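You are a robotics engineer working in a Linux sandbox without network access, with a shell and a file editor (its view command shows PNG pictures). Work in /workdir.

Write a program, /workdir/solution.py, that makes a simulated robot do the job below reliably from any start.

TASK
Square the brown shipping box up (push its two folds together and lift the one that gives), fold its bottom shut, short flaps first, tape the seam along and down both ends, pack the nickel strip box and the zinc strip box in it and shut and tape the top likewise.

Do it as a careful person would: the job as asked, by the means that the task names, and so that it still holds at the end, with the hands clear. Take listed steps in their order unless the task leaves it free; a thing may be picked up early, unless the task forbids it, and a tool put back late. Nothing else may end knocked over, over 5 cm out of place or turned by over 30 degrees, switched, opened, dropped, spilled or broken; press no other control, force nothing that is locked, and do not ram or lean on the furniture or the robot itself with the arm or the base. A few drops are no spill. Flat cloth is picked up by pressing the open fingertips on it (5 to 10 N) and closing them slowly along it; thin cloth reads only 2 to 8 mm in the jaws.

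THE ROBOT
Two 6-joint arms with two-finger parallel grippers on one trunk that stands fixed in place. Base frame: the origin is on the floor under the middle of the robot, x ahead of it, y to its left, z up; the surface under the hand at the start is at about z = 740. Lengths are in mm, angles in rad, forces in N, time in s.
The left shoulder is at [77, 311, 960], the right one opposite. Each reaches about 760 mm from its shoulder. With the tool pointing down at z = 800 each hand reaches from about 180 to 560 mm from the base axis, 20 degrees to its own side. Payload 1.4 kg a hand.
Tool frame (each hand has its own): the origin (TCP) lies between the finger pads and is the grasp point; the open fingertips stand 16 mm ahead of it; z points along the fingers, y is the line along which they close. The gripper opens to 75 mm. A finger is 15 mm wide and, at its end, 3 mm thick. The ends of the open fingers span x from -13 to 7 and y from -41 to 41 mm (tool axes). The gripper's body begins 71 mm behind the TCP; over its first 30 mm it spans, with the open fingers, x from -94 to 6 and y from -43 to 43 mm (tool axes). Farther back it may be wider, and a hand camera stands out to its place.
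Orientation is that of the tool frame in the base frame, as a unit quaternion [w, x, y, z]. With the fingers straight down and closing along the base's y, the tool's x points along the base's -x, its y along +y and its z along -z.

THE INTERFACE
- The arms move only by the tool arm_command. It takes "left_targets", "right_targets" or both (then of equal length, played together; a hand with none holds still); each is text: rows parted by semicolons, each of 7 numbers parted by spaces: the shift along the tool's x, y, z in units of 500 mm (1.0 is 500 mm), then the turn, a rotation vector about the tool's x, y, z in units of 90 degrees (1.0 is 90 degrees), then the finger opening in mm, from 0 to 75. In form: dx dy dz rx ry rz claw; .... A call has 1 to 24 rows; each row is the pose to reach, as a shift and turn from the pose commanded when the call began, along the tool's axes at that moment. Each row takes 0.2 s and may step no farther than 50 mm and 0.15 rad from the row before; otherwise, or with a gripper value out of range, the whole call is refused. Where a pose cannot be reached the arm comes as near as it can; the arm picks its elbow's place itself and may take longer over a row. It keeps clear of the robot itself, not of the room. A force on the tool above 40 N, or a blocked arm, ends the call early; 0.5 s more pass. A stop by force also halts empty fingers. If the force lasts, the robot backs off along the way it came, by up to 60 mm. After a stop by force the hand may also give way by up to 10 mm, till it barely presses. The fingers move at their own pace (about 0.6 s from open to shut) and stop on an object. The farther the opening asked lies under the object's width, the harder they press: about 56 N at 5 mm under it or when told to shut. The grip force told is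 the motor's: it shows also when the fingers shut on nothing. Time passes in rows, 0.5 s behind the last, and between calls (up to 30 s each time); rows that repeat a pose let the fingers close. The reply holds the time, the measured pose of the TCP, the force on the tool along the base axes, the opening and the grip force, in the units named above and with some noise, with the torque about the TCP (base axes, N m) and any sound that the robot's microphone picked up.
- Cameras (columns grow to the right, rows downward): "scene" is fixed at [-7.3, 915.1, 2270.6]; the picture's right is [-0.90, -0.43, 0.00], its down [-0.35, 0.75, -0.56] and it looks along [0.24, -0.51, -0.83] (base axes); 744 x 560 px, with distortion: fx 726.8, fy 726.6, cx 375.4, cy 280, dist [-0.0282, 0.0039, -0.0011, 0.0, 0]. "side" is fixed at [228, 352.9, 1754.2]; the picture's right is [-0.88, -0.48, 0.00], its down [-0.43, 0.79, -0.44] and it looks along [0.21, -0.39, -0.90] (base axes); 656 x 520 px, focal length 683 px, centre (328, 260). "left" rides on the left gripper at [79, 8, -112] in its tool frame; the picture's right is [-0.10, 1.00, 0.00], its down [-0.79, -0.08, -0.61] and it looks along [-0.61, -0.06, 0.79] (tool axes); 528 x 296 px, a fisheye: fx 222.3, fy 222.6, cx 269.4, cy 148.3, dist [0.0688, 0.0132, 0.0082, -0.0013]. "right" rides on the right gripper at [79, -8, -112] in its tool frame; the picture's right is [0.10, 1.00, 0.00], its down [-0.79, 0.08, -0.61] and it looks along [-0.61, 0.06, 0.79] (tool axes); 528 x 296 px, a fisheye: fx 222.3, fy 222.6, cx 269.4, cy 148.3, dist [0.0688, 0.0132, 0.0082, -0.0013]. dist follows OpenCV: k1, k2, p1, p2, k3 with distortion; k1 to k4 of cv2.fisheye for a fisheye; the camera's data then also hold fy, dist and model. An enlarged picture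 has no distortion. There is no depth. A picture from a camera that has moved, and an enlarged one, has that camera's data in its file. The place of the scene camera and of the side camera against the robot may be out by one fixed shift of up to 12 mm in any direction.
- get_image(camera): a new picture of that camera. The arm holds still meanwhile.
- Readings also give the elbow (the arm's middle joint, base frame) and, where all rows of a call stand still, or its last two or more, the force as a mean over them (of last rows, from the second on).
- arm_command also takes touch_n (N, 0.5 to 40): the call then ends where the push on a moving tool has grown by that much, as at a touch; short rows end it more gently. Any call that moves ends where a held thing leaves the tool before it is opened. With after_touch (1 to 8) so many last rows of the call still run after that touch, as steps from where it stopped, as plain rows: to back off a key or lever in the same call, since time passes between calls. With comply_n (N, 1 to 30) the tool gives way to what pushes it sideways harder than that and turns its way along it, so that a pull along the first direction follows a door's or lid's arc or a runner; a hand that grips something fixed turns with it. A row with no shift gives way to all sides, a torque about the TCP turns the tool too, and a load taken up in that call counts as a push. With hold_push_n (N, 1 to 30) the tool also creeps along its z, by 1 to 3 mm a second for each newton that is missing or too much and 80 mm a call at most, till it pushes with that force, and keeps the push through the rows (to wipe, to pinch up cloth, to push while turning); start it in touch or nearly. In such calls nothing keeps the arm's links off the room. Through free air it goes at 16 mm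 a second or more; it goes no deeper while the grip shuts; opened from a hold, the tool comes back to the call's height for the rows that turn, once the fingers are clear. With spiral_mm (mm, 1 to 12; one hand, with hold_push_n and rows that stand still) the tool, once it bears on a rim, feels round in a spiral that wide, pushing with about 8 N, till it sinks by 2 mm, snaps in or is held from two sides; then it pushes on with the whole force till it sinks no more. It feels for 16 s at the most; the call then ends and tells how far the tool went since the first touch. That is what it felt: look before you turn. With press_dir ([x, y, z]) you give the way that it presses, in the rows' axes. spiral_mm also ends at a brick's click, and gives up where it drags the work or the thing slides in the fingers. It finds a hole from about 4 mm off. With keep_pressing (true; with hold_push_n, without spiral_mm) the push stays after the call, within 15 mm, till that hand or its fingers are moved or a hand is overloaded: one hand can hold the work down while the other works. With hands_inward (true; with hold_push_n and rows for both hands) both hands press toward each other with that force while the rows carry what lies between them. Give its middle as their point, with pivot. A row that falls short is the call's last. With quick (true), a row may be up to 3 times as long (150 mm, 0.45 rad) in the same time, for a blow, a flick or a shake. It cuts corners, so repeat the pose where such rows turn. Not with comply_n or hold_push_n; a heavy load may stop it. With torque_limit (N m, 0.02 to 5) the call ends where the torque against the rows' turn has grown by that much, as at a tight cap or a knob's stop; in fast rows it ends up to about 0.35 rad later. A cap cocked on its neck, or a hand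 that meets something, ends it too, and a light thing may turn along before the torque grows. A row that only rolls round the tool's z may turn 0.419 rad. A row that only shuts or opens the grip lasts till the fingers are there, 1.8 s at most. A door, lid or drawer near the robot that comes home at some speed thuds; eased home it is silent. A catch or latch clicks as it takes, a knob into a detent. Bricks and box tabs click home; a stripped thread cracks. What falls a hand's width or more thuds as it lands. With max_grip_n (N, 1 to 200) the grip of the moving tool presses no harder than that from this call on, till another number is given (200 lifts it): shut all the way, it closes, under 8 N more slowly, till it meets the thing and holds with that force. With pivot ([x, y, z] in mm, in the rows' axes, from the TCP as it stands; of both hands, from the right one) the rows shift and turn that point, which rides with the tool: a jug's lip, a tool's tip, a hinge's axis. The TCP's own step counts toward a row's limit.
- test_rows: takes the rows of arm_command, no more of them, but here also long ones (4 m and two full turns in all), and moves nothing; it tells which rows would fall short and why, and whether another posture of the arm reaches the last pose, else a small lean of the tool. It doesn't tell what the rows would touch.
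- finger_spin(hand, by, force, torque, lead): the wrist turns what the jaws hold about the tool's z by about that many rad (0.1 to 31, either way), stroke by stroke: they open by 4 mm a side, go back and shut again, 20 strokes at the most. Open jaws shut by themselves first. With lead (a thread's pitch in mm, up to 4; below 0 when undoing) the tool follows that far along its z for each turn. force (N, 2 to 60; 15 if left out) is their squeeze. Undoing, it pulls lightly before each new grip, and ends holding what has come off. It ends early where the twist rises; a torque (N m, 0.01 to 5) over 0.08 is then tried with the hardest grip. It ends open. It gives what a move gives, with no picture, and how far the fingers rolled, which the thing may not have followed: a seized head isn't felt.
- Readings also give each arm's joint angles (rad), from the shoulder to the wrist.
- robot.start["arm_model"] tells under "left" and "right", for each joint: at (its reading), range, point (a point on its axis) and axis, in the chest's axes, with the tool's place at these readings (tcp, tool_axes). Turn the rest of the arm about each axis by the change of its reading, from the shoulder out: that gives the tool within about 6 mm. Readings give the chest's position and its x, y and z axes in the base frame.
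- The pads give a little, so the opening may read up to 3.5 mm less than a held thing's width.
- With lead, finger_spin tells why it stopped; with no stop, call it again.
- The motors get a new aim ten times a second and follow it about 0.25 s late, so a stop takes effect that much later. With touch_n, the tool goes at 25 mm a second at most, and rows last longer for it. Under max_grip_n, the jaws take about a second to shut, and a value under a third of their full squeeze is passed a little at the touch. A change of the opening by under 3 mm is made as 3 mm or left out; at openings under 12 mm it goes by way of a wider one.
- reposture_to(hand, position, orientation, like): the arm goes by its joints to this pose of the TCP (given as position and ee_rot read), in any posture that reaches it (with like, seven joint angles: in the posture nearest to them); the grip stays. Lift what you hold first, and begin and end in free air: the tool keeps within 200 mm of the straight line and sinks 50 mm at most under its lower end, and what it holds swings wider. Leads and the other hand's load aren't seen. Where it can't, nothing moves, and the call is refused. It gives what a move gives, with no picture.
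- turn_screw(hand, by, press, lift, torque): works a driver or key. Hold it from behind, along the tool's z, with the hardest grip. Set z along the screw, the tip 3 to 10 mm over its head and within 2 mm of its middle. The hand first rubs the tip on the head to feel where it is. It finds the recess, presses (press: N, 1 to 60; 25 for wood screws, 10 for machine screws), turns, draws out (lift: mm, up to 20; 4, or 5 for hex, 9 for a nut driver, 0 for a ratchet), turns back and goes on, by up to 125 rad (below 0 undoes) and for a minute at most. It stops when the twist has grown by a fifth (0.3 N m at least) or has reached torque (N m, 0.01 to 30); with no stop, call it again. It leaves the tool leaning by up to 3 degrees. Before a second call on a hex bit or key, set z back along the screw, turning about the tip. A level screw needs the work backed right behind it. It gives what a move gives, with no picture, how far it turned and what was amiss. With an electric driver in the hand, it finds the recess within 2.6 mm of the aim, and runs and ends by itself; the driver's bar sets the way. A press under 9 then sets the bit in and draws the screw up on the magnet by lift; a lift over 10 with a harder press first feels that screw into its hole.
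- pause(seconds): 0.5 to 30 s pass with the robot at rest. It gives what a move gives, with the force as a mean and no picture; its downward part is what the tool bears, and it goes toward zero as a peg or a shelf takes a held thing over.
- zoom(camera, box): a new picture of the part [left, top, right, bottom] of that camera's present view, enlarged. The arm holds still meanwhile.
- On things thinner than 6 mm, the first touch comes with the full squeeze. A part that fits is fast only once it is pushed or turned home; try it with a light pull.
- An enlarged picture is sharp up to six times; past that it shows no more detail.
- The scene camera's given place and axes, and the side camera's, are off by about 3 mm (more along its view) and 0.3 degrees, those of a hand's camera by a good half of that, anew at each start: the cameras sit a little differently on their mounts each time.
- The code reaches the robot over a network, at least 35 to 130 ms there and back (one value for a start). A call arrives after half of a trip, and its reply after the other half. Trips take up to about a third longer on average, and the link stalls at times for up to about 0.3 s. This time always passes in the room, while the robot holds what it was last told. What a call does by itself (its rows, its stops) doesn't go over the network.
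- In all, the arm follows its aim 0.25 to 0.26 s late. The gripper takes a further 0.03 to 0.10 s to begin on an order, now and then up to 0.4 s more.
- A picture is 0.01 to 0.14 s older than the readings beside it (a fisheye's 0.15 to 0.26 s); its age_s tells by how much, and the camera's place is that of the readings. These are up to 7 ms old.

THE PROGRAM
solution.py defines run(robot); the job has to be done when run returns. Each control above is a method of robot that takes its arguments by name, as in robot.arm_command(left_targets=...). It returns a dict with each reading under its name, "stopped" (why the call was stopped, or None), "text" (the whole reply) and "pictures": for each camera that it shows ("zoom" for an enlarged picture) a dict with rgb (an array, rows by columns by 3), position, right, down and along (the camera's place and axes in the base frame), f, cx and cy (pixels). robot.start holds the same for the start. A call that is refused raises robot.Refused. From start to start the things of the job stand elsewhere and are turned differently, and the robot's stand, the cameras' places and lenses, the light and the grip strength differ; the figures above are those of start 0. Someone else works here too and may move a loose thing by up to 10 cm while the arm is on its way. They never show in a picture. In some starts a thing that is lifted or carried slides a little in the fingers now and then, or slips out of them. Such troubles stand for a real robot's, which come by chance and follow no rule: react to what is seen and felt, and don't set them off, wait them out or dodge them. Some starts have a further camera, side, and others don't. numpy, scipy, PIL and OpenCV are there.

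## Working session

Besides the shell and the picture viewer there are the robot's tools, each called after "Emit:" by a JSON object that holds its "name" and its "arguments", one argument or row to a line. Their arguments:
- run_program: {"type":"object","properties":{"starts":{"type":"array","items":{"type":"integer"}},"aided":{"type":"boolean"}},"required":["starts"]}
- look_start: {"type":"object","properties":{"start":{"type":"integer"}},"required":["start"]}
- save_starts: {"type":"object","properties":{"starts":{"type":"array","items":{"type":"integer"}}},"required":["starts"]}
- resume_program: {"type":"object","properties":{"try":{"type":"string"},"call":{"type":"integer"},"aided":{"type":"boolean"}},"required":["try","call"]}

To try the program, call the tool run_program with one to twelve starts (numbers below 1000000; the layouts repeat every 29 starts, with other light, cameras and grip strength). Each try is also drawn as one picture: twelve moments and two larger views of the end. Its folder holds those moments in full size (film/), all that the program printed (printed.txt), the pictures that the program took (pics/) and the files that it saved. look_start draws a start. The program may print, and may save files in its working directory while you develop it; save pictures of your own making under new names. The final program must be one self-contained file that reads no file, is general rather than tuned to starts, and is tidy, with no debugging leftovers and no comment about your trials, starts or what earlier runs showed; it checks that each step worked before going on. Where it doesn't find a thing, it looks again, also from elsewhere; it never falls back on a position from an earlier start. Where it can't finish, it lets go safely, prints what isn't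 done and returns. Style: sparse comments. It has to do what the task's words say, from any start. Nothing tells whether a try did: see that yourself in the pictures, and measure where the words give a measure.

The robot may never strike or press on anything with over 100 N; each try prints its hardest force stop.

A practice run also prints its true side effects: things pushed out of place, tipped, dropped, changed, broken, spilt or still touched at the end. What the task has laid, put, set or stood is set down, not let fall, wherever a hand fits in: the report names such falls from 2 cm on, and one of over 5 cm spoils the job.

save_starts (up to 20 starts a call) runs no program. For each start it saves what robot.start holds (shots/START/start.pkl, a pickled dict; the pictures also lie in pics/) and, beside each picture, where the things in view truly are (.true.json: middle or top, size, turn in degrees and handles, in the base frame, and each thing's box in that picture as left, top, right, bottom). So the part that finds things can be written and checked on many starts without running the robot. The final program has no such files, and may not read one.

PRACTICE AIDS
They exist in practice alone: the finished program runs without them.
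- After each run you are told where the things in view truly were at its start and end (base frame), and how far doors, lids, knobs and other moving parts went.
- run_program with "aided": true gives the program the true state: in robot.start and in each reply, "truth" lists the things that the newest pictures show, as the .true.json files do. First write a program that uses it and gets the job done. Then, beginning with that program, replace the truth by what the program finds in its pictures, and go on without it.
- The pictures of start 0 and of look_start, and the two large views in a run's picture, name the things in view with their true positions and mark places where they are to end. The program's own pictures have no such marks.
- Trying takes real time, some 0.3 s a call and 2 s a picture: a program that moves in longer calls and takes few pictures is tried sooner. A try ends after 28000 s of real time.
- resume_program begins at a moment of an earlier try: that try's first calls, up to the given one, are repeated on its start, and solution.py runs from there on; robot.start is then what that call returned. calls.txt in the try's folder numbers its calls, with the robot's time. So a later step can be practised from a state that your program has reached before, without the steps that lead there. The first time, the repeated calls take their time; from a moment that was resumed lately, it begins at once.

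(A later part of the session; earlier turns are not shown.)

Emit:
{"name": "run_program", "arguments": {
  "starts": [205,207,211,213,214,216,219,222,223,225,227,228],
  "aided": false
}}

```text
start 205: the program ran to its end; ended at 1398 s after 781 calls; force stops 0; side effects: none; picture: runs/119_start205/film.png
truly, at the start (base frame, mm): brown shipping box middle [377.0, -64.0, 742.0], turned -62.0 degrees; nickel strip box middle [370.0, 113.0, 758.0], turned 147.0 degrees; brown shipping box inside top [342.0, -83.0, 813.0], turned -62.0 degrees; zinc strip box middle [560.0, 111.0, 758.0], turned 104.0 degrees; brown shipping box back bottom flap middle [371.0, -226.0, 751.0], turned to 0.0 degrees (shut 90.0, open 0.0); red tape gun middle [519.0, -381.0, 769.0], turned 0.0 degrees; brown shipping box back wall middle [443.0, -188.0, 751.0], turned to 178.0 degrees (shut 90.0, open 0.0); brown shipping box front bottom flap middle [305.0, -102.0, 742.0], turned to 0.0 degrees (shut 90.0, open 0.0)
truly, at the end (base frame, mm): brown shipping box middle [454.0, -246.0, 787.0], turned 176.0 degrees; nickel strip box middle [426.0, -181.0, 765.0], turned -93.0 degrees; brown shipping box inside top [459.0, -174.0, 748.0], turned 176.0 degrees; zinc strip box middle [496.0, -182.0, 765.0], turned -95.0 degrees; brown shipping box right top flap middle [393.0, -169.0, 829.0], turned to 89.9 degrees (shut 90.0, open 0.0); brown shipping box front top flap middle [456.0, -210.0, 833.0], turned to 90.2 degrees (shut 90.0, open 0.0); brown shipping box right wall middle [357.0, -167.0, 787.0], turned to 89.8 degrees (shut 90.0, open 0.0); brown shipping box back top flap middle [461.0, -138.0, 833.0], turned to 90.2 degrees (shut 90.0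, open 0.0); brown shipping box left top flap middle [525.0, -179.0, 829.0], turned to 89.9 degrees (shut 90.0, open 0.0); brown shipping box front bottom flap middle [456.0, -210.0, 742.0], turned to 90.0 degrees (shut 90.0, open 0.0); brown shipping box back wall middle [464.0, -102.0, 787.0], turned to 90.2 degrees (shut 90.0, open 0.0); red tape gun middle [530.0, -384.0, 769.0], turned 0.0 degrees; brown shipping box back bottom flap middle [461.0, -138.0, 742.0], turned to 90.0 degrees (shut 90.0, open 0.0); brown shipping box left wall middle [560.0, -181.0, 787.0], turned to 89.8 degrees (shut 90.0, open 0.0); brown shipping box left bottom flap middle [525.0, -179.0, 745.0], turned to 89.7 degrees (shut 90.0, open 0.0)
truly, parts that move: brown shipping box back bottom flap turns from 90 (shut) to 0 (open) degrees: 0 at the start, -2.1 to 90.4 on the way, 90 at the end; brown shipping box back wall turns from 90 (shut) to 0 (open) degrees: 178 at the start, 45 to 178 on the way, 90.2 at the end; brown shipping box front bottom flap turns from 90 (shut) to 0 (open) degrees: 0 at the start, -1.5 to 90.3 on the way, 90 at the end; brown shipping box left top flap turns from 90 (shut) to 0 (open) degrees: 0 at the start, 0 to 129.3 on the way, 89.9 at the end; brown shipping box left bottom flap turns from 90 (shut) to 0 (open) degrees: 0 at the start, 0 to 141.9 on the way, 89.7 at the end; brown shipping box back top flap turns from 90 (shut) to 0 (open) degrees: 0 at the start, -2.2 to 90.3 on the way, 90.2 at the end; brown shipping box left wall turns from 90 (shut) to 0 (open) degrees: 2 at the start, 2 to 135 on the way, 89.8 at the end; brown shipping box front top flap turns from 90 (shut) to 0 (open) degrees: 0 at the start, -2.8 to 90.3 on the way, 90.2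 at the end
The box is packed and taped.

start 207: the program ran to its end; ended at 1622 s after 843 calls; force stops 0; side effects: none; picture: runs/119_start207/film.png
truly, at the start (base frame, mm): brown shipping box middle [284.0, -54.0, 742.0], turned -93.0 degrees; nickel strip box middle [266.0, 149.0, 758.0], turned -128.0 degrees; brown shipping box inside top [245.0, -52.0, 813.0], turned -93.0 degrees; zinc strip box middle [485.0, 115.0, 758.0], turned 0.0 degrees; brown shipping box back top flap middle [358.0, -198.0, 751.0], turned to 0.0 degrees (shut 90.0, open 0.0); brown shipping box right top flap middle [353.0, -228.0, 744.0], turned to -0.0 degrees (shut 90.0, open 0.0); brown shipping box back wall middle [277.0, -194.0, 751.0], turned to 178.0 degrees (shut 90.0, open 0.0); brown shipping box right wall middle [276.0, -224.0, 744.0], turned to 2.0 degrees (shut 90.0, open 0.0); brown shipping box front top flap middle [365.0, -59.0, 742.0], turned to 0.0 degrees (shut 90.0, open 0.0); brown shipping box left top flap middle [363.0, -28.0, 748.0], turned to 0.0 degrees (shut 90.0, open 0.0); brown shipping box left wall middle [286.0, -24.0, 748.0], turned to 2.0 degrees (shut 90.0, open 0.0); brown shipping box back bottom flap middle [196.0, -190.0, 751.0], turned to 0.0 degrees (shut 90.0, open 0.0); brown shipping box right bottom flap middle [198.0, -220.0, 744.0], turned to -0.0 degrees (shut 90.0, open 0.0); brown shipping box front bottom flap middle [203.0, -50.0, 742.0], turned to 0.0 degrees (shut 90.0, open 0.0); brown shipping box left bottom flap middle [208.0, -21.0, 748.0], turned to 0.0 degrees (shut 90.0, open 0.0); red tape gun middle [322.0, -404.0, 769.0], turned 9.0 degrees
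truly, at the end (base frame, mm): brown shipping box middle [367.0, 143.0, 787.0], turned 17.0 degrees; nickel strip box middle [417.0, 97.0, 765.0], turned -73.0 degrees; brown shipping box inside top [389.0, 74.0, 748.0], turned 17.0 degrees; zinc strip box middle [358.0, 65.0, 765.0], turned 108.0 degrees; red tape gun middle [333.0, -400.0, 769.0], turned 9.0 degrees; brown shipping box front top flap middle [378.0, 109.0, 833.0], turned to 90.3 degrees (shut 90.0, open 0.0); brown shipping box left top flap middle [326.0, 54.0, 829.0], turned to 90.0 degrees (shut 90.0, open 0.0); brown shipping box right top flap middle [452.0, 94.0, 829.0], turned to 90.0 degrees (shut 90.0, open 0.0); brown shipping box back top flap middle [400.0, 40.0, 833.0], turned to 89.7 degrees (shut 90.0, open 0.0); brown shipping box front bottom flap middle [378.0, 109.0, 742.0], turned to 90.0 degrees (shut 90.0, open 0.0); brown shipping box left wall middle [292.0, 44.0, 787.0], turned to 89.8 degrees (shut 90.0, open 0.0); brown shipping box left bottom flap middle [326.0, 54.0, 745.0], turned to 89.7 degrees (shut 90.0, open 0.0); brown shipping box back wall middle [411.0, 6.0, 787.0], turned to 90.2 degrees (shut 90.0, open 0.0); brown shipping box back bottom flap middle [400.0, 40.0, 742.0], turned to 90.0 degrees (shut 90.0, open 0.0)
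truly, parts that move: brown shipping box back top flap turns from 90 (shut) to 0 (open) degrees: 0 at the start, -4 to 90.4 on the way, 89.7 at the end; brown shipping box right top flap turns from 90 (shut) to 0 (open) degrees: -0 at the start, -0 to 129.3 on the way, 90 at the end; brown shipping box back wall turns from 90 (shut) to 0 (open) degrees: 178 at the start, 45 to 178 on the way, 90.2 at the end; brown shipping box right wall turns from 90 (shut) to 0 (open) degrees: 2 at the start, 2 to 135 on the way, 89.8 at the end; brown shipping box front top flap turns from 90 (shut) to 0 (open) degrees: 0 at the start, -1.5 to 90.3 on the way, 90.3 at the end; brown shipping box left top flap turns from 90 (shut) to 0 (open) degrees: 0 at the start, 0 to 129.3 on the way, 90 at the end; brown shipping box left wall turns from 90 (shut) to 0 (open) degrees: 2 at the start, 2 to 135 on the way, 89.8 at the end; brown shipping box back bottom flap turns from 90 (shut) to 0 (open) degrees: 0 at the start, -2.5 to 90.4 on the way, 90 at the end
The box is packed and taped.

start 211: the program ran to its end; ended at 1490 s after 813 calls; force stops 0; side effects: none; picture: runs/119_start211/film.png
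truly, at the start (base frame, mm): brown shipping box middle [300.0, -5.0, 742.0], turned -90.0 degrees; nickel strip box middle [273.0, 173.0, 758.0], turned 99.0 degrees; brown shipping box inside top [260.0, -5.0, 813.0], turned -90.0 degrees; zinc strip box middle [386.0, 233.0, 758.0], turned -80.0 degrees; brown shipping box back wall middle [300.0, -145.0, 751.0], turned to 178.0 degrees (shut 90.0, open 0.0); brown shipping box left wall middle [300.0, 25.0, 748.0], turned to 2.0 degrees (shut 90.0, open 0.0); brown shipping box front bottom flap middle [219.0, -5.0, 742.0], turned to 0.0 degrees (shut 90.0, open 0.0); brown shipping box back bottom flap middle [219.0, -145.0, 751.0], turned to 0.0 degrees (shut 90.0, open 0.0); brown shipping box left bottom flap middle [223.0, 25.0, 748.0], turned to 0.0 degrees (shut 90.0, open 0.0); brown shipping box right wall middle [300.0, -175.0, 744.0], turned to 2.0 degrees (shut 90.0, open 0.0); brown shipping box front top flap middle [381.0, -5.0, 742.0], turned to 0.0 degrees (shut 90.0, open 0.0); brown shipping box right bottom flap middle [223.0, -175.0, 744.0], turned to -0.0 degrees (shut 90.0, open 0.0); brown shipping box back top flap middle [381.0, -145.0, 751.0], turned to 0.0 degrees (shut 90.0, open 0.0); brown shipping box left top flap middle [377.0, 25.0, 748.0], turned to 0.0 degrees (shut 90.0, open 0.0); brown shipping box right top flap middle [377.0, -175.0, 744.0], turned to -0.0 degrees (shut 90.0, open 0.0); red tape gun middle [339.0, -388.0, 769.0], turned 5.0 degrees
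truly, at the end (base frame, mm): brown shipping box middle [376.0, 55.0, 787.0], turned 17.0 degrees; nickel strip box middle [426.0, 8.0, 765.0], turned -74.0 degrees; zinc strip box middle [377.0, -21.0, 764.0], turned -73.0 degrees; red tape gun middle [353.0, -376.0, 769.0], turned 2.0 degrees; brown shipping box left top flap middle [334.0, -33.0, 829.0], turned to 90.0 degrees (shut 90.0, open 0.0); brown shipping box back top flap middle [408.0, -49.0, 833.0], turned to 90.1 degrees (shut 90.0, open 0.0); brown shipping box back wall middle [419.0, -83.0, 787.0], turned to 90.2 degrees (shut 90.0, open 0.0); brown shipping box left wall middle [300.0, -44.0, 787.0], turned to 89.8 degrees (shut 90.0, open 0.0); brown shipping box front top flap middle [387.0, 21.0, 833.0], turned to 90.3 degrees (shut 90.0, open 0.0); brown shipping box left bottom flap middle [334.0, -33.0, 745.0], turned to 89.7 degrees (shut 90.0, open 0.0); brown shipping box back bottom flap middle [408.0, -49.0, 742.0], turned to 90.0 degrees (shut 90.0, open 0.0); brown shipping box front bottom flap middle [387.0, 21.0, 742.0], turned to 90.0 degrees (shut 90.0, open 0.0)
truly, parts that move: brown shipping box back wall turns from 90 (shut) to 0 (open) degrees: 178 at the start, 45 to 178 on the way, 90.2 at the end; brown shipping box left wall turns from 90 (shut) to 0 (open) degrees: 2 at the start, 2 to 135 on the way, 89.8 at the end; brown shipping box front bottom flap turns from 90 (shut) to 0 (open) degrees: 0 at the start, -1.2 to 90.3 on the way, 90 at the end; brown shipping box back bottom flap turns from 90 (shut) to 0 (open) degrees: 0 at the start, -2 to 90.4 on the way, 90 at the end; brown shipping box left bottom flap turns from 90 (shut) to 0 (open) degrees: 0 at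 the start, 0 to 142.4 on the way, 89.7 at the end; brown shipping box right wall turns from 90 (shut) to 0 (open) degrees: 2 at the start, 2 to 135 on the way, 89.8 at the end; brown shipping box front top flap turns from 90 (shut) to 0 (open) degrees: 0 at the start, -1 to 90.3 on the way, 90.3 at the end; brown shipping box right bottom flap turns from 90 (shut) to 0 (open) degrees: -0 at the start, -0 to 143.4 on the way, 89.7 at the end
The box is packed and taped.

start 213: the program ran to its end; ended at 2627 s after 1737 calls; force stops 0; side effects: none; picture: runs/119_start213/film.png
truly, at the start (base frame, mm): brown shipping box middle [452.0, -91.0, 742.0], turned -106.0 degrees; nickel strip box middle [375.0, 137.0, 758.0], turned -178.0 degrees; brown shipping box inside top [414.0, -80.0, 813.0], turned -106.0 degrees; zinc strip box middle [552.0, 120.0, 758.0], turned 119.0 degrees; red tape gun middle [439.0, -438.0, 769.0], turned 5.0 degrees; brown shipping box left bottom flap middle [386.0, -41.0, 748.0], turned to 0.0 degrees (shut 90.0, open 0.0); brown shipping box front bottom flap middle [374.0, -69.0, 742.0], turned to 0.0 degrees (shut 90.0, open 0.0); brown shipping box left wall middle [460.0, -62.0, 748.0], turned to 2.0 degrees (shut 90.0, open 0.0); brown shipping box right wall middle [404.0, -255.0, 744.0], turned to 2.0 degrees (shut 90.0, open 0.0); brown shipping box right top flap middle [479.0, -276.0, 744.0], turned to -0.0 degrees (shut 90.0, open 0.0); brown shipping box right bottom flap middle [330.0, -233.0, 744.0], turned to -0.0 degrees (shut 90.0, open 0.0); brown shipping box back wall middle [413.0, -226.0, 751.0], turned to 178.0 degrees (shut 90.0, open 0.0); brown shipping box left top flap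 middle [534.0, -84.0, 748.0], turned to 0.0 degrees (shut 90.0, open 0.0); brown shipping box back top flap middle [491.0, -248.0, 751.0], turned to 0.0 degrees (shut 90.0, open 0.0); brown shipping box back bottom flap middle [335.0, -203.0, 751.0], turned to 0.0 degrees (shut 90.0, open 0.0); brown shipping box front top flap middle [530.0, -114.0, 742.0], turned to 0.0 degrees (shut 90.0, open 0.0)
truly, at the end (base frame, mm): brown shipping box middle [425.0, -108.0, 856.0], turned 174.0 degrees; nickel strip box middle [285.0, 214.0, 758.0], turned 90.0 degrees; brown shipping box inside top [418.0, -179.0, 896.0], turned 174.0 degrees; zinc strip box middle [510.0, 259.0, 758.0], turned -180.0 degrees; brown shipping box back bottom flap middle [415.0, -215.0, 902.0], turned to 89.6 degrees (shut 90.0, open 0.0); brown shipping box right bottom flap middle [353.0, -172.0, 898.0], turned to 89.9 degrees (shut 90.0, open 0.0); brown shipping box back wall middle [412.0, -251.0, 856.0], turned to 89.8 degrees (shut 90.0, open 0.0); brown shipping box right wall middle [317.0, -169.0, 856.0], turned to 90.2 degrees (shut 90.0, open 0.0); brown shipping box front bottom flap middle [422.0, -143.0, 902.0], turned to 90.3 degrees (shut 90.0, open 0.0); brown shipping box left bottom flap middle [484.0, -186.0, 898.0], turned to 89.9 degrees (shut 90.0, open 0.0); brown shipping box back top flap middle [412.0, -251.0, 775.0], turned to 0.3 degrees (shut 90.0, open 0.0); brown shipping box right top flap middle [317.0, -169.0, 779.0], turned to 0.0 degrees (shut 90.0, open 0.0); brown shipping box left wall middle [520.0, -190.0, 856.0], turned to 90.2 degrees (shut 90.0, open 0.0); red tape gun middle [445.0, -454.0, 769.0], turned 8.0 degrees; brown shipping box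 front top flap middle [425.0, -112.0, 775.0], turned to 5.7 degrees (shut 90.0, open 0.0); brown shipping box left top flap middle [520.0, -190.0, 779.0], turned to 0.0 degrees (shut 90.0, open 0.0)
truly, parts that move: brown shipping box left bottom flap turns from 90 (shut) to 0 (open) degrees: 0 at the start, 0 to 141.3 on the way, 89.9 at the end; brown shipping box front bottom flap turns from 90 (shut) to 0 (open) degrees: 0 at the start, -1 to 90.3 on the way, 90.3 at the end; brown shipping box left wall turns from 90 (shut) to 0 (open) degrees: 2 at the start, 2 to 135 on the way, 90.2 at the end; brown shipping box right wall turns from 90 (shut) to 0 (open) degrees: 2 at the start, 2 to 135 on the way, 90.2 at the end; brown shipping box right top flap turns from 90 (shut) to 0 (open) degrees: -0 at the start, -0 to -0 on the way, 0 at the end; brown shipping box right bottom flap turns from 90 (shut) to 0 (open) degrees: -0 at the start, -0 to 144.1 on the way, 89.9 at the end; brown shipping box back wall turns from 90 (shut) to 0 (open) degrees: 178 at the start, 45 to 178 on the way, 89.8 at the end; brown shipping box left top flap turns from 90 (shut) to 0 (open) degrees: 0 at the start, 0 to 0 on the way, 0 at the end
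Beginning anew: the box has slid aside.
Beginning anew: the roller has left the seam.
Beginning anew: the roller has left the seam.
Beginning anew: the roller has left the seam.
Beginning anew: the roller has left the seam.
Beginning anew: the roller has left the seam.
Beginning anew: the roller has left the seam.
Beginning anew: the roller has left the seam.
Not done: shutting and taping the bottom, packing the strip boxes, shutting and taping the top (a step keeps failing).

start 214: the program ran to its end; ended at 1426 s after 792 calls; force stops 0; side effects: none; picture: runs/119_start214/film.png
truly, at the start (base frame, mm): brown shipping box middle [359.0, -221.0, 742.0], turned -94.0 degrees; nickel strip box middle [367.0, 61.0, 758.0], turned -10.0 degrees; brown shipping box inside top [320.0, -219.0, 813.0], turned -94.0 degrees; zinc strip box middle [499.0, -3.0, 758.0], turned 87.0 degrees; brown shipping box back bottom flap middle [268.0, -355.0, 751.0], turned to 0.0 degrees (shut 90.0, open 0.0); brown shipping box front bottom flap middle [278.0, -216.0, 742.0], turned to 0.0 degrees (shut 90.0, open 0.0); brown shipping box left bottom flap middle [284.0, -186.0, 748.0], turned to 0.0 degrees (shut 90.0, open 0.0); brown shipping box back wall middle [349.0, -361.0, 751.0], turned to 178.0 degrees (shut 90.0, open 0.0); brown shipping box left wall middle [361.0, -191.0, 748.0], turned to 2.0 degrees (shut 90.0, open 0.0); brown shipping box back top flap middle [430.0, -367.0, 751.0], turned to 0.0 degrees (shut 90.0, open 0.0); brown shipping box front top flap middle [440.0, -227.0, 742.0], turned to 0.0 degrees (shut 90.0, open 0.0); brown shipping box left top flap middle [438.0, -197.0, 748.0], turned to 0.0 degrees (shut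 90.0, open 0.0); red tape gun middle [463.0, -534.0, 769.0], turned 8.0 degrees
truly, at the end (base frame, mm): brown shipping box middle [454.0, -101.0, 787.0], turned -2.0 degrees; nickel strip box middle [473.0, -162.0, 764.0], turned -91.0 degrees; brown shipping box inside top [452.0, -173.0, 748.0], turned -2.0 degrees; zinc strip box middle [408.0, -170.0, 765.0], turned 87.0 degrees; brown shipping box left top flap middle [386.0, -171.0, 829.0], turned to 89.8 degrees (shut 90.0, open 0.0); brown shipping box back top flap middle [451.0, -209.0, 833.0], turned to 90.0 degrees (shut 90.0, open 0.0); brown shipping box left wall middle [350.0, -170.0, 787.0], turned to 89.6 degrees (shut 90.0, open 0.0); brown shipping box back wall middle [450.0, -245.0, 787.0], turned to 90.4 degrees (shut 90.0, open 0.0); brown shipping box front top flap middle [453.0, -137.0, 833.0], turned to 90.1 degrees (shut 90.0, open 0.0); brown shipping box left bottom flap middle [386.0, -171.0, 745.0], turned to 89.7 degrees (shut 90.0, open 0.0); brown shipping box right top flap middle [518.0, -175.0, 829.0], turned to 89.8 degrees (shut 90.0, open 0.0); brown shipping box back bottom flap middle [451.0, -209.0, 742.0], turned to 90.0 degrees (shut 90.0, open 0.0); brown shipping box front bottom flap middle [453.0, -137.0, 742.0], turned to 90.0 degrees (shut 90.0, open 0.0); red tape gun middle [478.0, -537.0, 769.0], turned 11.0 degrees
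truly, parts that move: brown shipping box back bottom flap turns from 90 (shut) to 0 (open) degrees: 0 at the start, -2.4 to 90.4 on the way, 90 at the end; brown shipping box front bottom flap turns from 90 (shut) to 0 (open) degrees: 0 at the start, -0.2 to 90.3 on the way, 90 at the end; brown shipping box left bottom flap turns from 90 (shut) to 0 (open) degrees: 0 at the start, 0 to 142.5 on the way, 89.7 at the end; brown shipping box back wall turns from 90 (shut) to 0 (open) degrees: 178 at the start, 45 to 178 on the way, 90.4 at the end; brown shipping box left wall turns from 90 (shut) to 0 (open) degrees: 2 at the start, 2 to 135 on the way, 89.6 at the end; brown shipping box back top flap turns from 90 (shut) to 0 (open) degrees: 0 at the start, -2.8 to 90.3 on the way, 90 at the end; brown shipping box front top flap turns from 90 (shut) to 0 (open) degrees: 0 at the start, -1.4 to 90.3 on the way, 90.1 at the end; brown shipping box left top flap turns from 90 (shut) to 0 (open) degrees: 0 at the start, -1.4 to 129.4 on the way, 89.8 at the end
Beginning anew: a move was stopped: stopped in row 6 (left hand): the held thing left the tool; the commanded pose is now the measured one.
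The box is packed and taped.

start 216: the program ran to its end; ended at 1437 s after 796 calls; force stops 0; side effects: none; picture: runs/119_start216/film.png
truly, at the start (base frame, mm): brown shipping box middle [400.0, -55.0, 742.0], turned -90.0 degrees; nickel strip box middle [559.0, 193.0, 758.0], turned -63.0 degrees; brown shipping box inside top [360.0, -55.0, 813.0], turned -90.0 degrees; zinc strip box middle [347.0, 111.0, 758.0], turned 79.0 degrees; red tape gun middle [439.0, -438.0, 769.0], turned 5.0 degrees; brown shipping box right bottom flap middle [323.0, -225.0, 744.0], turned to -0.0 degrees (shut 90.0, open 0.0); brown shipping box back bottom flap middle [319.0, -195.0, 751.0], turned to 0.0 degrees (shut 90.0, open 0.0); brown shipping box back wall middle [400.0, -195.0, 751.0], turned to 178.0 degrees (shut 90.0, open 0.0); brown shipping box back top flap middle [481.0, -195.0, 751.0], turned to 0.0 degrees (shut 90.0, open 0.0)
truly, at the end (base frame, mm): brown shipping box middle [444.0, -73.0, 787.0], turned 1.0 degrees; nickel strip box middle [462.0, -141.0, 764.0], turned -89.0 degrees; brown shipping box inside top [445.0, -145.0, 748.0], turned 1.0 degrees; zinc strip box middle [401.0, -140.0, 765.0], turned 90.0 degrees; brown shipping box left top flap middle [379.0, -146.0, 829.0], turned to 90.0 degrees (shut 90.0, open 0.0); brown shipping box back top flap middle [445.0, -181.0, 833.0], turned to 90.1 degrees (shut 90.0, open 0.0); brown shipping box left wall middle [343.0, -146.0, 787.0], turned to 89.8 degrees (shut 90.0, open 0.0); brown shipping box back wall middle [446.0, -217.0, 787.0], turned to 90.2 degrees (shut 90.0, open 0.0); red tape gun middle [429.0, -441.0, 769.0], turned 5.0 degrees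; brown shipping box front top flap middle [444.0, -109.0, 833.0], turned to 90.3 degrees (shut 90.0, open 0.0); brown shipping box left bottom flap middle [379.0, -146.0, 745.0], turned to 89.7 degrees (shut 90.0, open 0.0); brown shipping box right top flap middle [511.0, -144.0, 829.0], turned to 90.0 degrees (shut 90.0, open 0.0); brown shipping box back bottom flap middle [445.0, -181.0, 742.0], turned to 90.0 degrees (shut 90.0, open 0.0); brown shipping box front bottom flap middle [444.0, -109.0, 742.0], turned to 90.0 degrees (shut 90.0, open 0.0); brown shipping box right wall middle [547.0, -144.0, 787.0], turned to 89.8 degrees (shut 90.0, open 0.0)
truly, parts that move: brown shipping box right bottom flap turns from 90 (shut) to 0 (open) degrees: -0 at the start, -0 to 143.7 on the way, 89.7 at the end; brown shipping box back bottom flap turns from 90 (shut) to 0 (open) degrees: 0 at the start, -2.6 to 90.4 on the way, 90 at the end; brown shipping box back wall turns from 90 (shut) to 0 (open) degrees: 178 at the start, 45 to 178 on the way, 90.2 at the end; brown shipping box back top flap turns from 90 (shut) to 0 (open) degrees: 0 at the start, -2.8 to 90.3 on the way, 90.1 at the end; brown shipping box left bottom flap turns from 90 (shut) to 0 (open) degrees: 0 at the start, 0 to 142.4 on the way, 89.7 at the end; brown shipping box front bottom flap turns from 90 (shut) to 0 (open) degrees: 0 at the start, -0.3 to 90.3 on the way, 90 at the end; brown shipping box left wall turns from 90 (shut) to 0 (open) degrees: 2 at the start, 2 to 135 on the way, 89.8 at the end; brown shipping box front top flap turns from 90 (shut) to 0 (open) degrees: 0 at the start, -1.2 to 90.3 on the way, 90.3 at the end
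Beginning anew: the box has been moved.
The box is packed and taped.

start 219: the program ran to its end; ended at 1668 s after 903 calls; force stops 0; side effects: none; picture: runs/119_start219/film.png
truly, at the start (base frame, mm): brown shipping box middle [446.0, -260.0, 742.0], turned -75.0 degrees; nickel strip box middle [320.0, -17.0, 758.0], turned -84.0 degrees; brown shipping box inside top [408.0, -271.0, 813.0], turned -75.0 degrees; zinc strip box middle [466.0, 39.0, 758.0], turned 180.0 degrees; brown shipping box left bottom flap middle [364.0, -251.0, 748.0], turned to 0.0 degrees (shut 90.0, open 0.0); brown shipping box front bottom flap middle [368.0, -281.0, 742.0], turned to 0.0 degrees (shut 90.0, open 0.0); brown shipping box left wall middle [438.0, -231.0, 748.0], turned to 2.0 degrees (shut 90.0, open 0.0); brown shipping box back bottom flap middle [404.0, -417.0, 751.0], turned to 0.0 degrees (shut 90.0, open 0.0); brown shipping box left top flap middle [513.0, -211.0, 748.0], turned to 0.0 degrees (shut 90.0, open 0.0); brown shipping box back wall middle [482.0, -396.0, 751.0], turned to 178.0 degrees (shut 90.0, open 0.0); brown shipping box front top flap middle [525.0, -239.0, 742.0], turned to 0.0 degrees (shut 90.0, open 0.0); brown shipping box back top flap middle [561.0, -375.0, 751.0], turned to 0.0 degrees (shut 90.0, open 0.0); red tape gun middle [502.0, -562.0, 769.0], turned -2.0 degrees
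truly, at the end (base frame, mm): brown shipping box middle [451.0, -85.0, 787.0], turned -3.0 degrees; nickel strip box middle [481.0, -147.0, 765.0], turned -92.0 degrees; brown shipping box inside top [448.0, -157.0, 748.0], turned -3.0 degrees; zinc strip box middle [410.0, -149.0, 765.0], turned 89.0 degrees; brown shipping box left top flap middle [382.0, -154.0, 829.0], turned to 90.0 degrees (shut 90.0, open 0.0); brown shipping box back top flap middle [446.0, -193.0, 833.0], turned to 90.0 degrees (shut 90.0, open 0.0); brown shipping box back wall middle [445.0, -229.0, 787.0], turned to 90.2 degrees (shut 90.0, open 0.0); brown shipping box left wall middle [346.0, -152.0, 787.0], turned to 89.8 degrees (shut 90.0, open 0.0); brown shipping box front top flap middle [449.0, -121.0, 833.0], turned to 90.3 degrees (shut 90.0, open 0.0); brown shipping box left bottom flap middle [382.0, -154.0, 745.0], turned to 89.7 degrees (shut 90.0, open 0.0); brown shipping box right top flap middle [514.0, -160.0, 829.0], turned to 90.0 degrees (shut 90.0, open 0.0); brown shipping box back bottom flap middle [446.0, -193.0, 742.0], turned to 90.0 degrees (shut 90.0, open 0.0); brown shipping box front bottom flap middle [449.0, -121.0, 742.0], turned to 90.0 degrees (shut 90.0, open 0.0); brown shipping box right wall middle [549.0, -161.0, 787.0], turned to 89.8 degrees (shut 90.0, open 0.0); red tape gun middle [502.0, -561.0, 769.0], turned -2.0 degrees
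truly, parts that move: brown shipping box left bottom flap turns from 90 (shut) to 0 (open) degrees: 0 at the start, 0 to 141.8 on the way, 89.7 at the end; brown shipping box front bottom flap turns from 90 (shut) to 0 (open) degrees: 0 at the start, -0.5 to 90.3 on the way, 90 at the end; brown shipping box left wall turns from 90 (shut) to 0 (open) degrees: 2 at the start, 2 to 135 on the way, 89.8 at the end; brown shipping box back bottom flap turns from 90 (shut) to 0 (open) degrees: 0 at the start, -3.1 to 90.4 on the way, 90 at the end; brown shipping box left top flap turns from 90 (shut) to 0 (open) degrees: 0 at the start, 0 to 129.4 on the way, 90 at the end; brown shipping box back wall turns from 90 (shut) to 0 (open) degrees: 178 at the start, 45 to 178 on the way, 90.2 at the end; brown shipping box front top flap turns from 90 (shut) to 0 (open) degrees: 0 at the start, -3.5 to 90.3 on the way, 90.3 at the end; brown shipping box back top flap turns from 90 (shut) to 0 (open) degrees: 0 at the start, -3.2 to 90.4 on the way, 90 at the end
Beginning anew: a move was stopped: stopped in row 13 (right hand): the held thing left the tool; the commanded pose is now the measured one.
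The box is packed and taped.

start 222: the program ran to its end; ended at 1923 s after 1081 calls; force stops 0; side effects: none; picture: runs/119_start222/film.png
truly, at the start (base frame, mm): brown shipping box middle [372.0, -94.0, 742.0], turned -93.0 degrees; nickel strip box middle [236.0, 194.0, 758.0], turned -93.0 degrees; brown shipping box inside top [332.0, -92.0, 813.0], turned -93.0 degrees; zinc strip box middle [343.0, 91.0, 758.0], turned 113.0 degrees; brown shipping box left bottom flap middle [296.0, -61.0, 748.0], turned to 0.0 degrees (shut 90.0, open 0.0); brown shipping box front bottom flap middle [291.0, -90.0, 742.0], turned to 0.0 degrees (shut 90.0, open 0.0); brown shipping box left wall middle [373.0, -64.0, 748.0], turned to 2.0 degrees (shut 90.0, open 0.0); brown shipping box back bottom flap middle [284.0, -230.0, 751.0], turned to 0.0 degrees (shut 90.0, open 0.0); brown shipping box back wall middle [366.0, -234.0, 751.0], turned to 178.0 degrees (shut 90.0, open 0.0); brown shipping box left top flap middle [451.0, -68.0, 748.0], turned to 0.0 degrees (shut 90.0, open 0.0); brown shipping box front top flap middle [453.0, -98.0, 742.0], turned to 0.0 degrees (shut 90.0, open 0.0); brown shipping box right bottom flap middle [287.0, -260.0, 744.0], turned to -0.0 degrees (shut 90.0, open 0.0); brown shipping box right wall middle [364.0, -264.0, 744.0], turned to 2.0 degrees (shut 90.0, open 0.0); brown shipping box back top flap middle [447.0, -238.0, 751.0], turned to 0.0 degrees (shut 90.0, open 0.0); brown shipping box right top flap middle [442.0, -267.0, 744.0], turned to -0.0 degrees (shut 90.0, open 0.0); box leaflet middle [626.0, -102.0, 873.0], turned -82.0 degrees
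truly, at the end (base frame, mm): brown shipping box middle [355.0, 133.0, 787.0], turned 23.0 degrees; nickel strip box middle [399.0, 80.0, 764.0], turned -67.0 degrees; brown shipping box inside top [383.0, 67.0, 748.0], turned 23.0 degrees; zinc strip box middle [348.0, 61.0, 765.0], turned 113.0 degrees; red tape gun middle [416.0, -428.0, 769.0], turned 10.0 degrees; brown shipping box front top flap middle [369.0, 100.0, 833.0], turned to 90.3 degrees (shut 90.0, open 0.0); brown shipping box left top flap middle [323.0, 41.0, 829.0], turned to 90.0 degrees (shut 90.0, open 0.0); brown shipping box back top flap middle [399.0, 34.0, 833.0], turned to 90.0 degrees (shut 90.0, open 0.0); brown shipping box front bottom flap middle [369.0, 100.0, 742.0], turned to 90.0 degrees (shut 90.0, open 0.0); brown shipping box left wall middle [290.0, 27.0, 787.0], turned to 89.5 degrees (shut 90.0, open 0.0); brown shipping box left bottom flap middle [323.0, 41.0, 745.0], turned to 89.7 degrees (shut 90.0, open 0.0); brown shipping box back bottom flap middle [399.0, 34.0, 742.0], turned to 90.0 degrees (shut 90.0, open 0.0); brown shipping box back wall middle [413.0, 1.0, 787.0], turned to 90.5 degrees (shut 90.0, open 0.0); box leaflet middle [626.0, -102.0, 873.0], turned -82.0 degrees
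truly, parts that move: brown shipping box left bottom flap turns from 90 (shut) to 0 (open) degrees: 0 at the start, 0 to 142.1 on the way, 89.7 at the end; brown shipping box front bottom flap turns from 90 (shut) to 0 (open) degrees: 0 at the start, -0.7 to 90.3 on the way, 90 at the end; brown shipping box left wall turns from 90 (shut) to 0 (open) degrees: 2 at the start, 2 to 135 on the way, 89.5 at the end; brown shipping box back bottom flap turns from 90 (shut) to 0 (open) degrees: 0 at the start, -1.9 to 90.3 on the way, 90 at the end; brown shipping box back wall turns from 90 (shut) to 0 (open) degrees: 178 at the start, 45 to 178 on the way, 90.5 at the end; brown shipping box left top flap turns from 90 (shut) to 0 (open) degrees: 0 at the start, 0 to 129.4 on the way, 90 at the end; brown shipping box front top flap turns from 90 (shut) to 0 (open) degrees: 0 at the start, -1.4 to 90.4 on the way, 90.3 at the end; brown shipping box right bottom flap turns from 90 (shut) to 0 (open) degrees: -0 at the start, -0 to 143.5 on the way, 89.7 at the end
Beginning anew: a move was stopped: stopped in row 6 (left hand): the held thing left the tool; the commanded pose is now the measured one.
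Beginning anew: the roller has left the seam.
The box is packed and taped.

start 223: the program ran to its end; ended at 1477 s after 776 calls; force stops 0; side effects: none; picture: runs/119_start223/film.png
truly, at the start (base frame, mm): brown shipping box middle [415.0, -125.0, 742.0], turned -97.0 degrees; nickel strip box middle [385.0, 60.0, 758.0], turned 132.0 degrees; brown shipping box inside top [376.0, -120.0, 813.0], turned -97.0 degrees; zinc strip box middle [522.0, 92.0, 758.0], turned 55.0 degrees; brown shipping box front bottom flap middle [334.0, -115.0, 742.0], turned to 0.0 degrees (shut 90.0, open 0.0); brown shipping box back bottom flap middle [317.0, -254.0, 751.0], turned to 0.0 degrees (shut 90.0, open 0.0); brown shipping box left bottom flap middle [342.0, -86.0, 748.0], turned to 0.0 degrees (shut 90.0, open 0.0); brown shipping box back wall middle [398.0, -264.0, 751.0], turned to 178.0 degrees (shut 90.0, open 0.0); brown shipping box left wall middle [419.0, -95.0, 748.0], turned to 2.0 degrees (shut 90.0, open 0.0); brown shipping box right bottom flap middle [317.0, -284.0, 744.0], turned to -0.0 degrees (shut 90.0, open 0.0); brown shipping box right wall middle [394.0, -294.0, 744.0], turned to 2.0 degrees (shut 90.0, open 0.0); brown shipping box front top flap middle [496.0, -135.0, 742.0], turned to 0.0 degrees (shut 90.0, open 0.0); brown shipping box back top flap middle [479.0, -274.0, 751.0], turned to 0.0 degrees (shut 90.0, open 0.0); brown shipping box left top flap middle [496.0, -105.0, 748.0], turned to 0.0 degrees (shut 90.0, open 0.0); brown shipping box right top flap middle [471.0, -303.0, 744.0], turned to -0.0 degrees (shut 90.0, open 0.0); red tape gun middle [447.0, -494.0, 769.0], turned -4.0 degrees
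truly, at the end (base frame, mm): brown shipping box middle [427.0, -49.0, 787.0], turned 4.0 degrees; nickel strip box middle [452.0, -109.0, 764.0], turned 94.0 degrees; brown shipping box inside top [431.0, -120.0, 748.0], turned 4.0 degrees; zinc strip box middle [395.0, -115.0, 765.0], turned -86.0 degrees; brown shipping box left top flap middle [366.0, -124.0, 829.0], turned to 90.0 degrees (shut 90.0, open 0.0); brown shipping box back top flap middle [434.0, -156.0, 833.0], turned to 90.0 degrees (shut 90.0, open 0.0); brown shipping box back wall middle [437.0, -192.0, 787.0], turned to 90.4 degrees (shut 90.0, open 0.0); brown shipping box left wall middle [330.0, -127.0, 787.0], turned to 89.6 degrees (shut 90.0, open 0.0); brown shipping box front top flap middle [429.0, -84.0, 833.0], turned to 90.3 degrees (shut 90.0, open 0.0); red tape gun middle [446.0, -493.0, 769.0], turned -5.0 degrees; brown shipping box left bottom flap middle [366.0, -124.0, 745.0], turned to 89.7 degrees (shut 90.0, open 0.0); brown shipping box right top flap middle [498.0, -116.0, 829.0], turned to 90.0 degrees (shut 90.0, open 0.0); brown shipping box back bottom flap middle [434.0, -156.0, 742.0], turned to 90.0 degrees (shut 90.0, open 0.0); brown shipping box front bottom flap middle [429.0, -84.0, 742.0], turned to 90.0 degrees (shut 90.0, open 0.0); brown shipping box right wall middle [533.0, -114.0, 787.0], turned to 89.6 degrees (shut 90.0, open 0.0)
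truly, parts that move: brown shipping box front bottom flap turns from 90 (shut) to 0 (open) degrees: 0 at the start, 0 to 90.3 on the way, 90 at the end; brown shipping box back bottom flap turns from 90 (shut) to 0 (open) degrees: 0 at the start, -2 to 90.4 on the way, 90 at the end; brown shipping box left bottom flap turns from 90 (shut) to 0 (open) degrees: 0 at the start, 0 to 141.8 on the way, 89.7 at the end; brown shipping box back wall turns from 90 (shut) to 0 (open) degrees: 178 at the start, 45 to 178 on the way, 90.4 at the end; brown shipping box left wall turns from 90 (shut) to 0 (open) degrees: 2 at the start, 2 to 135 on the way, 89.6 at the end; brown shipping box right bottom flap turns from 90 (shut) to 0 (open) degrees: -0 at the start, -0 to 143.3 on the way, 89.7 at the end; brown shipping box right wall turns from 90 (shut) to 0 (open) degrees: 2 at the start, 2 to 135 on the way, 89.6 at the end; brown shipping box front top flap turns from 90 (shut) to 0 (open) degrees: 0 at the start, -1.3 to 90.4 on the way, 90.3 at the end
The box is packed and taped.

start 225: the program ran to its end; ended at 1408 s after 793 calls; force stops 0; side effects: none; picture: runs/119_start225/film.png
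truly, at the start (base frame, mm): brown shipping box middle [404.0, -117.0, 742.0], turned -92.0 degrees; nickel strip box middle [383.0, 121.0, 758.0], turned -70.0 degrees; brown shipping box inside top [364.0, -115.0, 813.0], turned -92.0 degrees; zinc strip box middle [523.0, 72.0, 758.0], turned 117.0 degrees; brown shipping box back bottom flap middle [317.0, -254.0, 751.0], turned to 0.0 degrees (shut 90.0, open 0.0); brown shipping box back wall middle [399.0, -257.0, 751.0], turned to 178.0 degrees (shut 90.0, open 0.0); brown shipping box right bottom flap middle [320.0, -284.0, 744.0], turned to -0.0 degrees (shut 90.0, open 0.0); brown shipping box front bottom flap middle [323.0, -114.0, 742.0], turned to 0.0 degrees (shut 90.0, open 0.0); brown shipping box right wall middle [397.0, -287.0, 744.0], turned to 2.0 degrees (shut 90.0, open 0.0); brown shipping box left bottom flap middle [328.0, -84.0, 748.0], turned to 0.0 degrees (shut 90.0, open 0.0); brown shipping box left wall middle [405.0, -87.0, 748.0], turned to 2.0 degrees (shut 90.0, open 0.0); brown shipping box back top flap middle [480.0, -260.0, 751.0], turned to 0.0 degrees (shut 90.0, open 0.0); brown shipping box right top flap middle [475.0, -290.0, 744.0], turned to -0.0 degrees (shut 90.0, open 0.0); brown shipping box front top flap middle [485.0, -120.0, 742.0], turned to 0.0 degrees (shut 90.0, open 0.0); brown shipping box left top flap middle [483.0, -90.0, 748.0], turned to 0.0 degrees (shut 90.0, open 0.0); red tape gun middle [557.0, -452.0, 769.0], turned -7.0 degrees
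truly, at the end (base frame, mm): brown shipping box middle [445.0, -76.0, 787.0], turned 1.0 degrees; nickel strip box middle [465.0, -141.0, 764.0], turned -89.0 degrees; brown shipping box inside top [446.0, -148.0, 748.0], turned 1.0 degrees; zinc strip box middle [400.0, -146.0, 765.0], turned 88.0 degrees; brown shipping box left top flap middle [380.0, -149.0, 829.0], turned to 90.0 degrees (shut 90.0, open 0.0); brown shipping box back top flap middle [447.0, -184.0, 833.0], turned to 90.0 degrees (shut 90.0, open 0.0); brown shipping box left wall middle [344.0, -150.0, 787.0], turned to 89.9 degrees (shut 90.0, open 0.0); brown shipping box back wall middle [447.0, -220.0, 787.0], turned to 90.1 degrees (shut 90.0, open 0.0); brown shipping box front top flap middle [446.0, -112.0, 833.0], turned to 90.3 degrees (shut 90.0, open 0.0); brown shipping box left bottom flap middle [380.0, -149.0, 745.0], turned to 89.7 degrees (shut 90.0, open 0.0); brown shipping box right top flap middle [512.0, -147.0, 829.0], turned to 90.0 degrees (shut 90.0, open 0.0); brown shipping box back bottom flap middle [447.0, -184.0, 742.0], turned to 90.0 degrees (shut 90.0, open 0.0); brown shipping box front bottom flap middle [446.0, -112.0, 742.0], turned to 90.0 degrees (shut 90.0, open 0.0); brown shipping box right wall middle [548.0, -146.0, 787.0], turned to 89.9 degrees (shut 90.0, open 0.0); red tape gun middle [547.0, -451.0, 769.0], turned -7.0 degrees
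truly, parts that move: brown shipping box back bottom flap turns from 90 (shut) to 0 (open) degrees: 0 at the start, -2 to 90.4 on the way, 90 at the end; brown shipping box back wall turns from 90 (shut) to 0 (open) degrees: 178 at the start, 45 to 178 on the way, 90.1 at the end; brown shipping box right bottom flap turns from 90 (shut) to 0 (open) degrees: -0 at the start, -0 to 143.1 on the way, 89.7 at the end; brown shipping box front bottom flap turns from 90 (shut) to 0 (open) degrees: 0 at the start, -0.5 to 90.3 on the way, 90 at the end; brown shipping box right wall turns from 90 (shut) to 0 (open) degrees: 2 at the start, 2 to 135 on the way, 89.9 at the end; brown shipping box left bottom flap turns from 90 (shut) to 0 (open) degrees: 0 at the start, 0 to 142.5 on the way, 89.7 at the end; brown shipping box left wall turns from 90 (shut) to 0 (open) degrees: 2 at the start, 2 to 135 on the way, 89.9 at the end; brown shipping box back top flap turns from 90 (shut) to 0 (open) degrees: 0 at the start, -1.9 to 90.3 on the way, 90 at the end
Beginning anew: the nickel has been moved.
The box is packed and taped.

start 227: the program ran to its end; ended at 1487 s after 815 calls; force stops 0; side effects: none; picture: runs/119_start227/film.png
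truly, at the start (base frame, mm): brown shipping box middle [450.0, -155.0, 742.0], turned -90.0 degrees; nickel strip box middle [372.0, 90.0, 758.0], turned -105.0 degrees; brown shipping box inside top [410.0, -155.0, 813.0], turned -90.0 degrees; zinc strip box middle [591.0, 84.0, 758.0], turned -124.0 degrees; brown shipping box back bottom flap middle [369.0, -295.0, 751.0], turned to 0.0 degrees (shut 90.0, open 0.0); brown shipping box front bottom flap middle [369.0, -155.0, 742.0], turned to 0.0 degrees (shut 90.0, open 0.0); brown shipping box left bottom flap middle [373.0, -125.0, 748.0], turned to 0.0 degrees (shut 90.0, open 0.0); brown shipping box right bottom flap middle [373.0, -325.0, 744.0], turned to -0.0 degrees (shut 90.0, open 0.0); brown shipping box back wall middle [450.0, -295.0, 751.0], turned to 178.0 degrees (shut 90.0, open 0.0); brown shipping box left wall middle [450.0, -125.0, 748.0], turned to 2.0 degrees (shut 90.0, open 0.0); brown shipping box right wall middle [450.0, -325.0, 744.0], turned to 2.0 degrees (shut 90.0, open 0.0); brown shipping box back top flap middle [531.0, -295.0, 751.0], turned to 0.0 degrees (shut 90.0, open 0.0); brown shipping box left top flap middle [527.0, -125.0, 748.0], turned to 0.0 degrees (shut 90.0, open 0.0); brown shipping box front top flap middle [531.0, -155.0, 742.0], turned to 0.0 degrees (shut 90.0, open 0.0); brown shipping box right top flap middle [527.0, -325.0, 744.0], turned to -0.0 degrees (shut 90.0, open 0.0); red tape gun middle [489.0, -538.0, 769.0], turned 5.0 degrees
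truly, at the end (base frame, mm): brown shipping box middle [461.0, -108.0, 787.0], turned -1.0 degrees; nickel strip box middle [492.0, -170.0, 765.0], turned -94.0 degrees; brown shipping box inside top [459.0, -180.0, 748.0], turned -1.0 degrees; zinc strip box middle [423.0, -176.0, 765.0], turned 86.0 degrees; brown shipping box left top flap middle [393.0, -178.0, 829.0], turned to 90.0 degrees (shut 90.0, open 0.0); brown shipping box back top flap middle [459.0, -216.0, 833.0], turned to 90.0 degrees (shut 90.0, open 0.0); brown shipping box left wall middle [358.0, -178.0, 787.0], turned to 89.8 degrees (shut 90.0, open 0.0); brown shipping box back wall middle [458.0, -252.0, 787.0], turned to 90.2 degrees (shut 90.0, open 0.0); brown shipping box front top flap middle [460.0, -144.0, 833.0], turned to 90.3 degrees (shut 90.0, open 0.0); brown shipping box left bottom flap middle [393.0, -178.0, 745.0], turned to 89.7 degrees (shut 90.0, open 0.0); brown shipping box right top flap middle [526.0, -181.0, 829.0], turned to 90.0 degrees (shut 90.0, open 0.0); brown shipping box back bottom flap middle [459.0, -216.0, 742.0], turned to 90.0 degrees (shut 90.0, open 0.0); brown shipping box front bottom flap middle [460.0, -144.0, 742.0], turned to 90.0 degrees (shut 90.0, open 0.0); brown shipping box right wall middle [561.0, -182.0, 787.0], turned to 89.8 degrees (shut 90.0, open 0.0); red tape gun middle [504.0, -537.0, 769.0], turned 8.0 degrees
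truly, parts that move: brown shipping box back bottom flap turns from 90 (shut) to 0 (open) degrees: 0 at the start, -2 to 90.4 on the way, 90 at the end; brown shipping box front bottom flap turns from 90 (shut) to 0 (open) degrees: 0 at the start, -0.4 to 90.3 on the way, 90 at the end; brown shipping box left bottom flap turns from 90 (shut) to 0 (open) degrees: 0 at the start, 0 to 142.4 on the way, 89.7 at the end; brown shipping box right bottom flap turns from 90 (shut) to 0 (open) degrees: -0 at the start, -0 to 143.5 on the way, 89.7 at the end; brown shipping box back wall turns from 90 (shut) to 0 (open) degrees: 178 at the start, 45 to 178 on the way, 90.2 at the end; brown shipping box left wall turns from 90 (shut) to 0 (open) degrees: 2 at the start, 2 to 135 on the way, 89.8 at the end; brown shipping box right wall turns from 90 (shut) to 0 (open) degrees: 2 at the start, 2 to 135 on the way, 89.8 at the end; brown shipping box back top flap turns from 90 (shut) to 0 (open) degrees: 0 at the start, -2.5 to 90.3 on the way, 90 at the end
Beginning anew: the box has slid aside.
The box is packed and taped.

start 228: the program ran to its end; ended at 1506 s after 813 calls; force stops 0; side effects: none; picture: runs/119_start228/film.png
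truly, at the start (base frame, mm): nickel strip box middle [421.0, 101.0, 758.0], turned -37.0 degrees; brown shipping box inside top [391.0, -85.0, 813.0], turned -81.0 degrees; zinc strip box middle [554.0, 59.0, 758.0], turned -63.0 degrees; brown shipping box front bottom flap middle [350.0, -92.0, 742.0], turned to 0.0 degrees (shut 90.0, open 0.0); brown shipping box left bottom flap middle [349.0, -61.0, 748.0], turned to 0.0 degrees (shut 90.0, open 0.0); brown shipping box back bottom flap middle [371.0, -230.0, 751.0], turned to 0.0 degrees (shut 90.0, open 0.0); brown shipping box left wall middle [426.0, -50.0, 748.0], turned to 2.0 degrees (shut 90.0, open 0.0); brown shipping box right bottom flap middle [380.0, -259.0, 744.0], turned to -0.0 degrees (shut 90.0, open 0.0); brown shipping box back wall middle [452.0, -218.0, 751.0], turned to 178.0 degrees (shut 90.0, open 0.0); brown shipping box left top flap middle [503.0, -38.0, 748.0], turned to 0.0 degrees (shut 90.0, open 0.0); brown shipping box right wall middle [456.0, -248.0, 744.0], turned to 2.0 degrees (shut 90.0, open 0.0); brown shipping box front top flap middle [511.0, -67.0, 742.0], turned to 0.0 degrees (shut 90.0, open 0.0); brown shipping box back top flap middle [532.0, -205.0, 751.0], turned to 0.0 degrees (shut 90.0, open 0.0); brown shipping box right top flap middle [533.0, -236.0, 744.0], turned to -0.0 degrees (shut 90.0, open 0.0)
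truly, at the end (base frame, mm): brown shipping box middle [441.0, -81.0, 787.0], turned -1.0 degrees; brown shipping box inside top [440.0, -153.0, 748.0], turned -1.0 degrees; zinc strip box middle [396.0, -149.0, 765.0], turned -90.0 degrees; brown shipping box left top flap middle [374.0, -153.0, 829.0], turned to 90.0 degrees (shut 90.0, open 0.0); brown shipping box back top flap middle [440.0, -189.0, 833.0], turned to 90.1 degrees (shut 90.0, open 0.0); brown shipping box left wall middle [338.0, -152.0, 787.0], turned to 89.8 degrees (shut 90.0, open 0.0); brown shipping box back wall middle [440.0, -225.0, 787.0], turned to 90.2 degrees (shut 90.0, open 0.0); brown shipping box front top flap middle [441.0, -117.0, 833.0], turned to 90.3 degrees (shut 90.0, open 0.0); brown shipping box left bottom flap middle [374.0, -153.0, 745.0], turned to 89.7 degrees (shut 90.0, open 0.0); brown shipping box back bottom flap middle [440.0, -189.0, 742.0], turned to 90.0 degrees (shut 90.0, open 0.0); brown shipping box front bottom flap middle [441.0, -117.0, 742.0], turned to 90.0 degrees (shut 90.0, open 0.0); brown shipping box right wall middle [542.0, -154.0, 787.0], turned to 89.8 degrees (shut 90.0, open 0.0); red tape gun middle [548.0, -510.0, 769.0], turned 8.0 degrees
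truly, parts that move: brown shipping box front bottom flap turns from 90 (shut) to 0 (open) degrees: 0 at the start, -1.5 to 90.3 on the way, 90 at the end; brown shipping box left bottom flap turns from 90 (shut) to 0 (open) degrees: 0 at the start, 0 to 142.6 on the way, 89.7 at the end; brown shipping box back bottom flap turns from 90 (shut) to 0 (open) degrees: 0 at the start, -1.9 to 90.4 on the way, 90 at the end; brown shipping box left wall turns from 90 (shut) to 0 (open) degrees: 2 at the start, 2 to 135 on the way, 89.8 at the end; brown shipping box right bottom flap turns from 90 (shut) to 0 (open) degrees: -0 at the start, -0 to 143.6 on the way, 89.7 at the end; brown shipping box back wall turns from 90 (shut) to 0 (open) degrees: 178 at the start, 45 to 178 on the way, 90.2 at the end; brown shipping box left top flap turns from 90 (shut) to 0 (open) degrees: 0 at the start, -1.5 to 129.4 on the way, 90 at the end; brown shipping box right wall turns from 90 (shut) to 0 (open) degrees: 2 at the start, 2 to 135 on the way, 89.8 at the end
The box is packed and taped.
```

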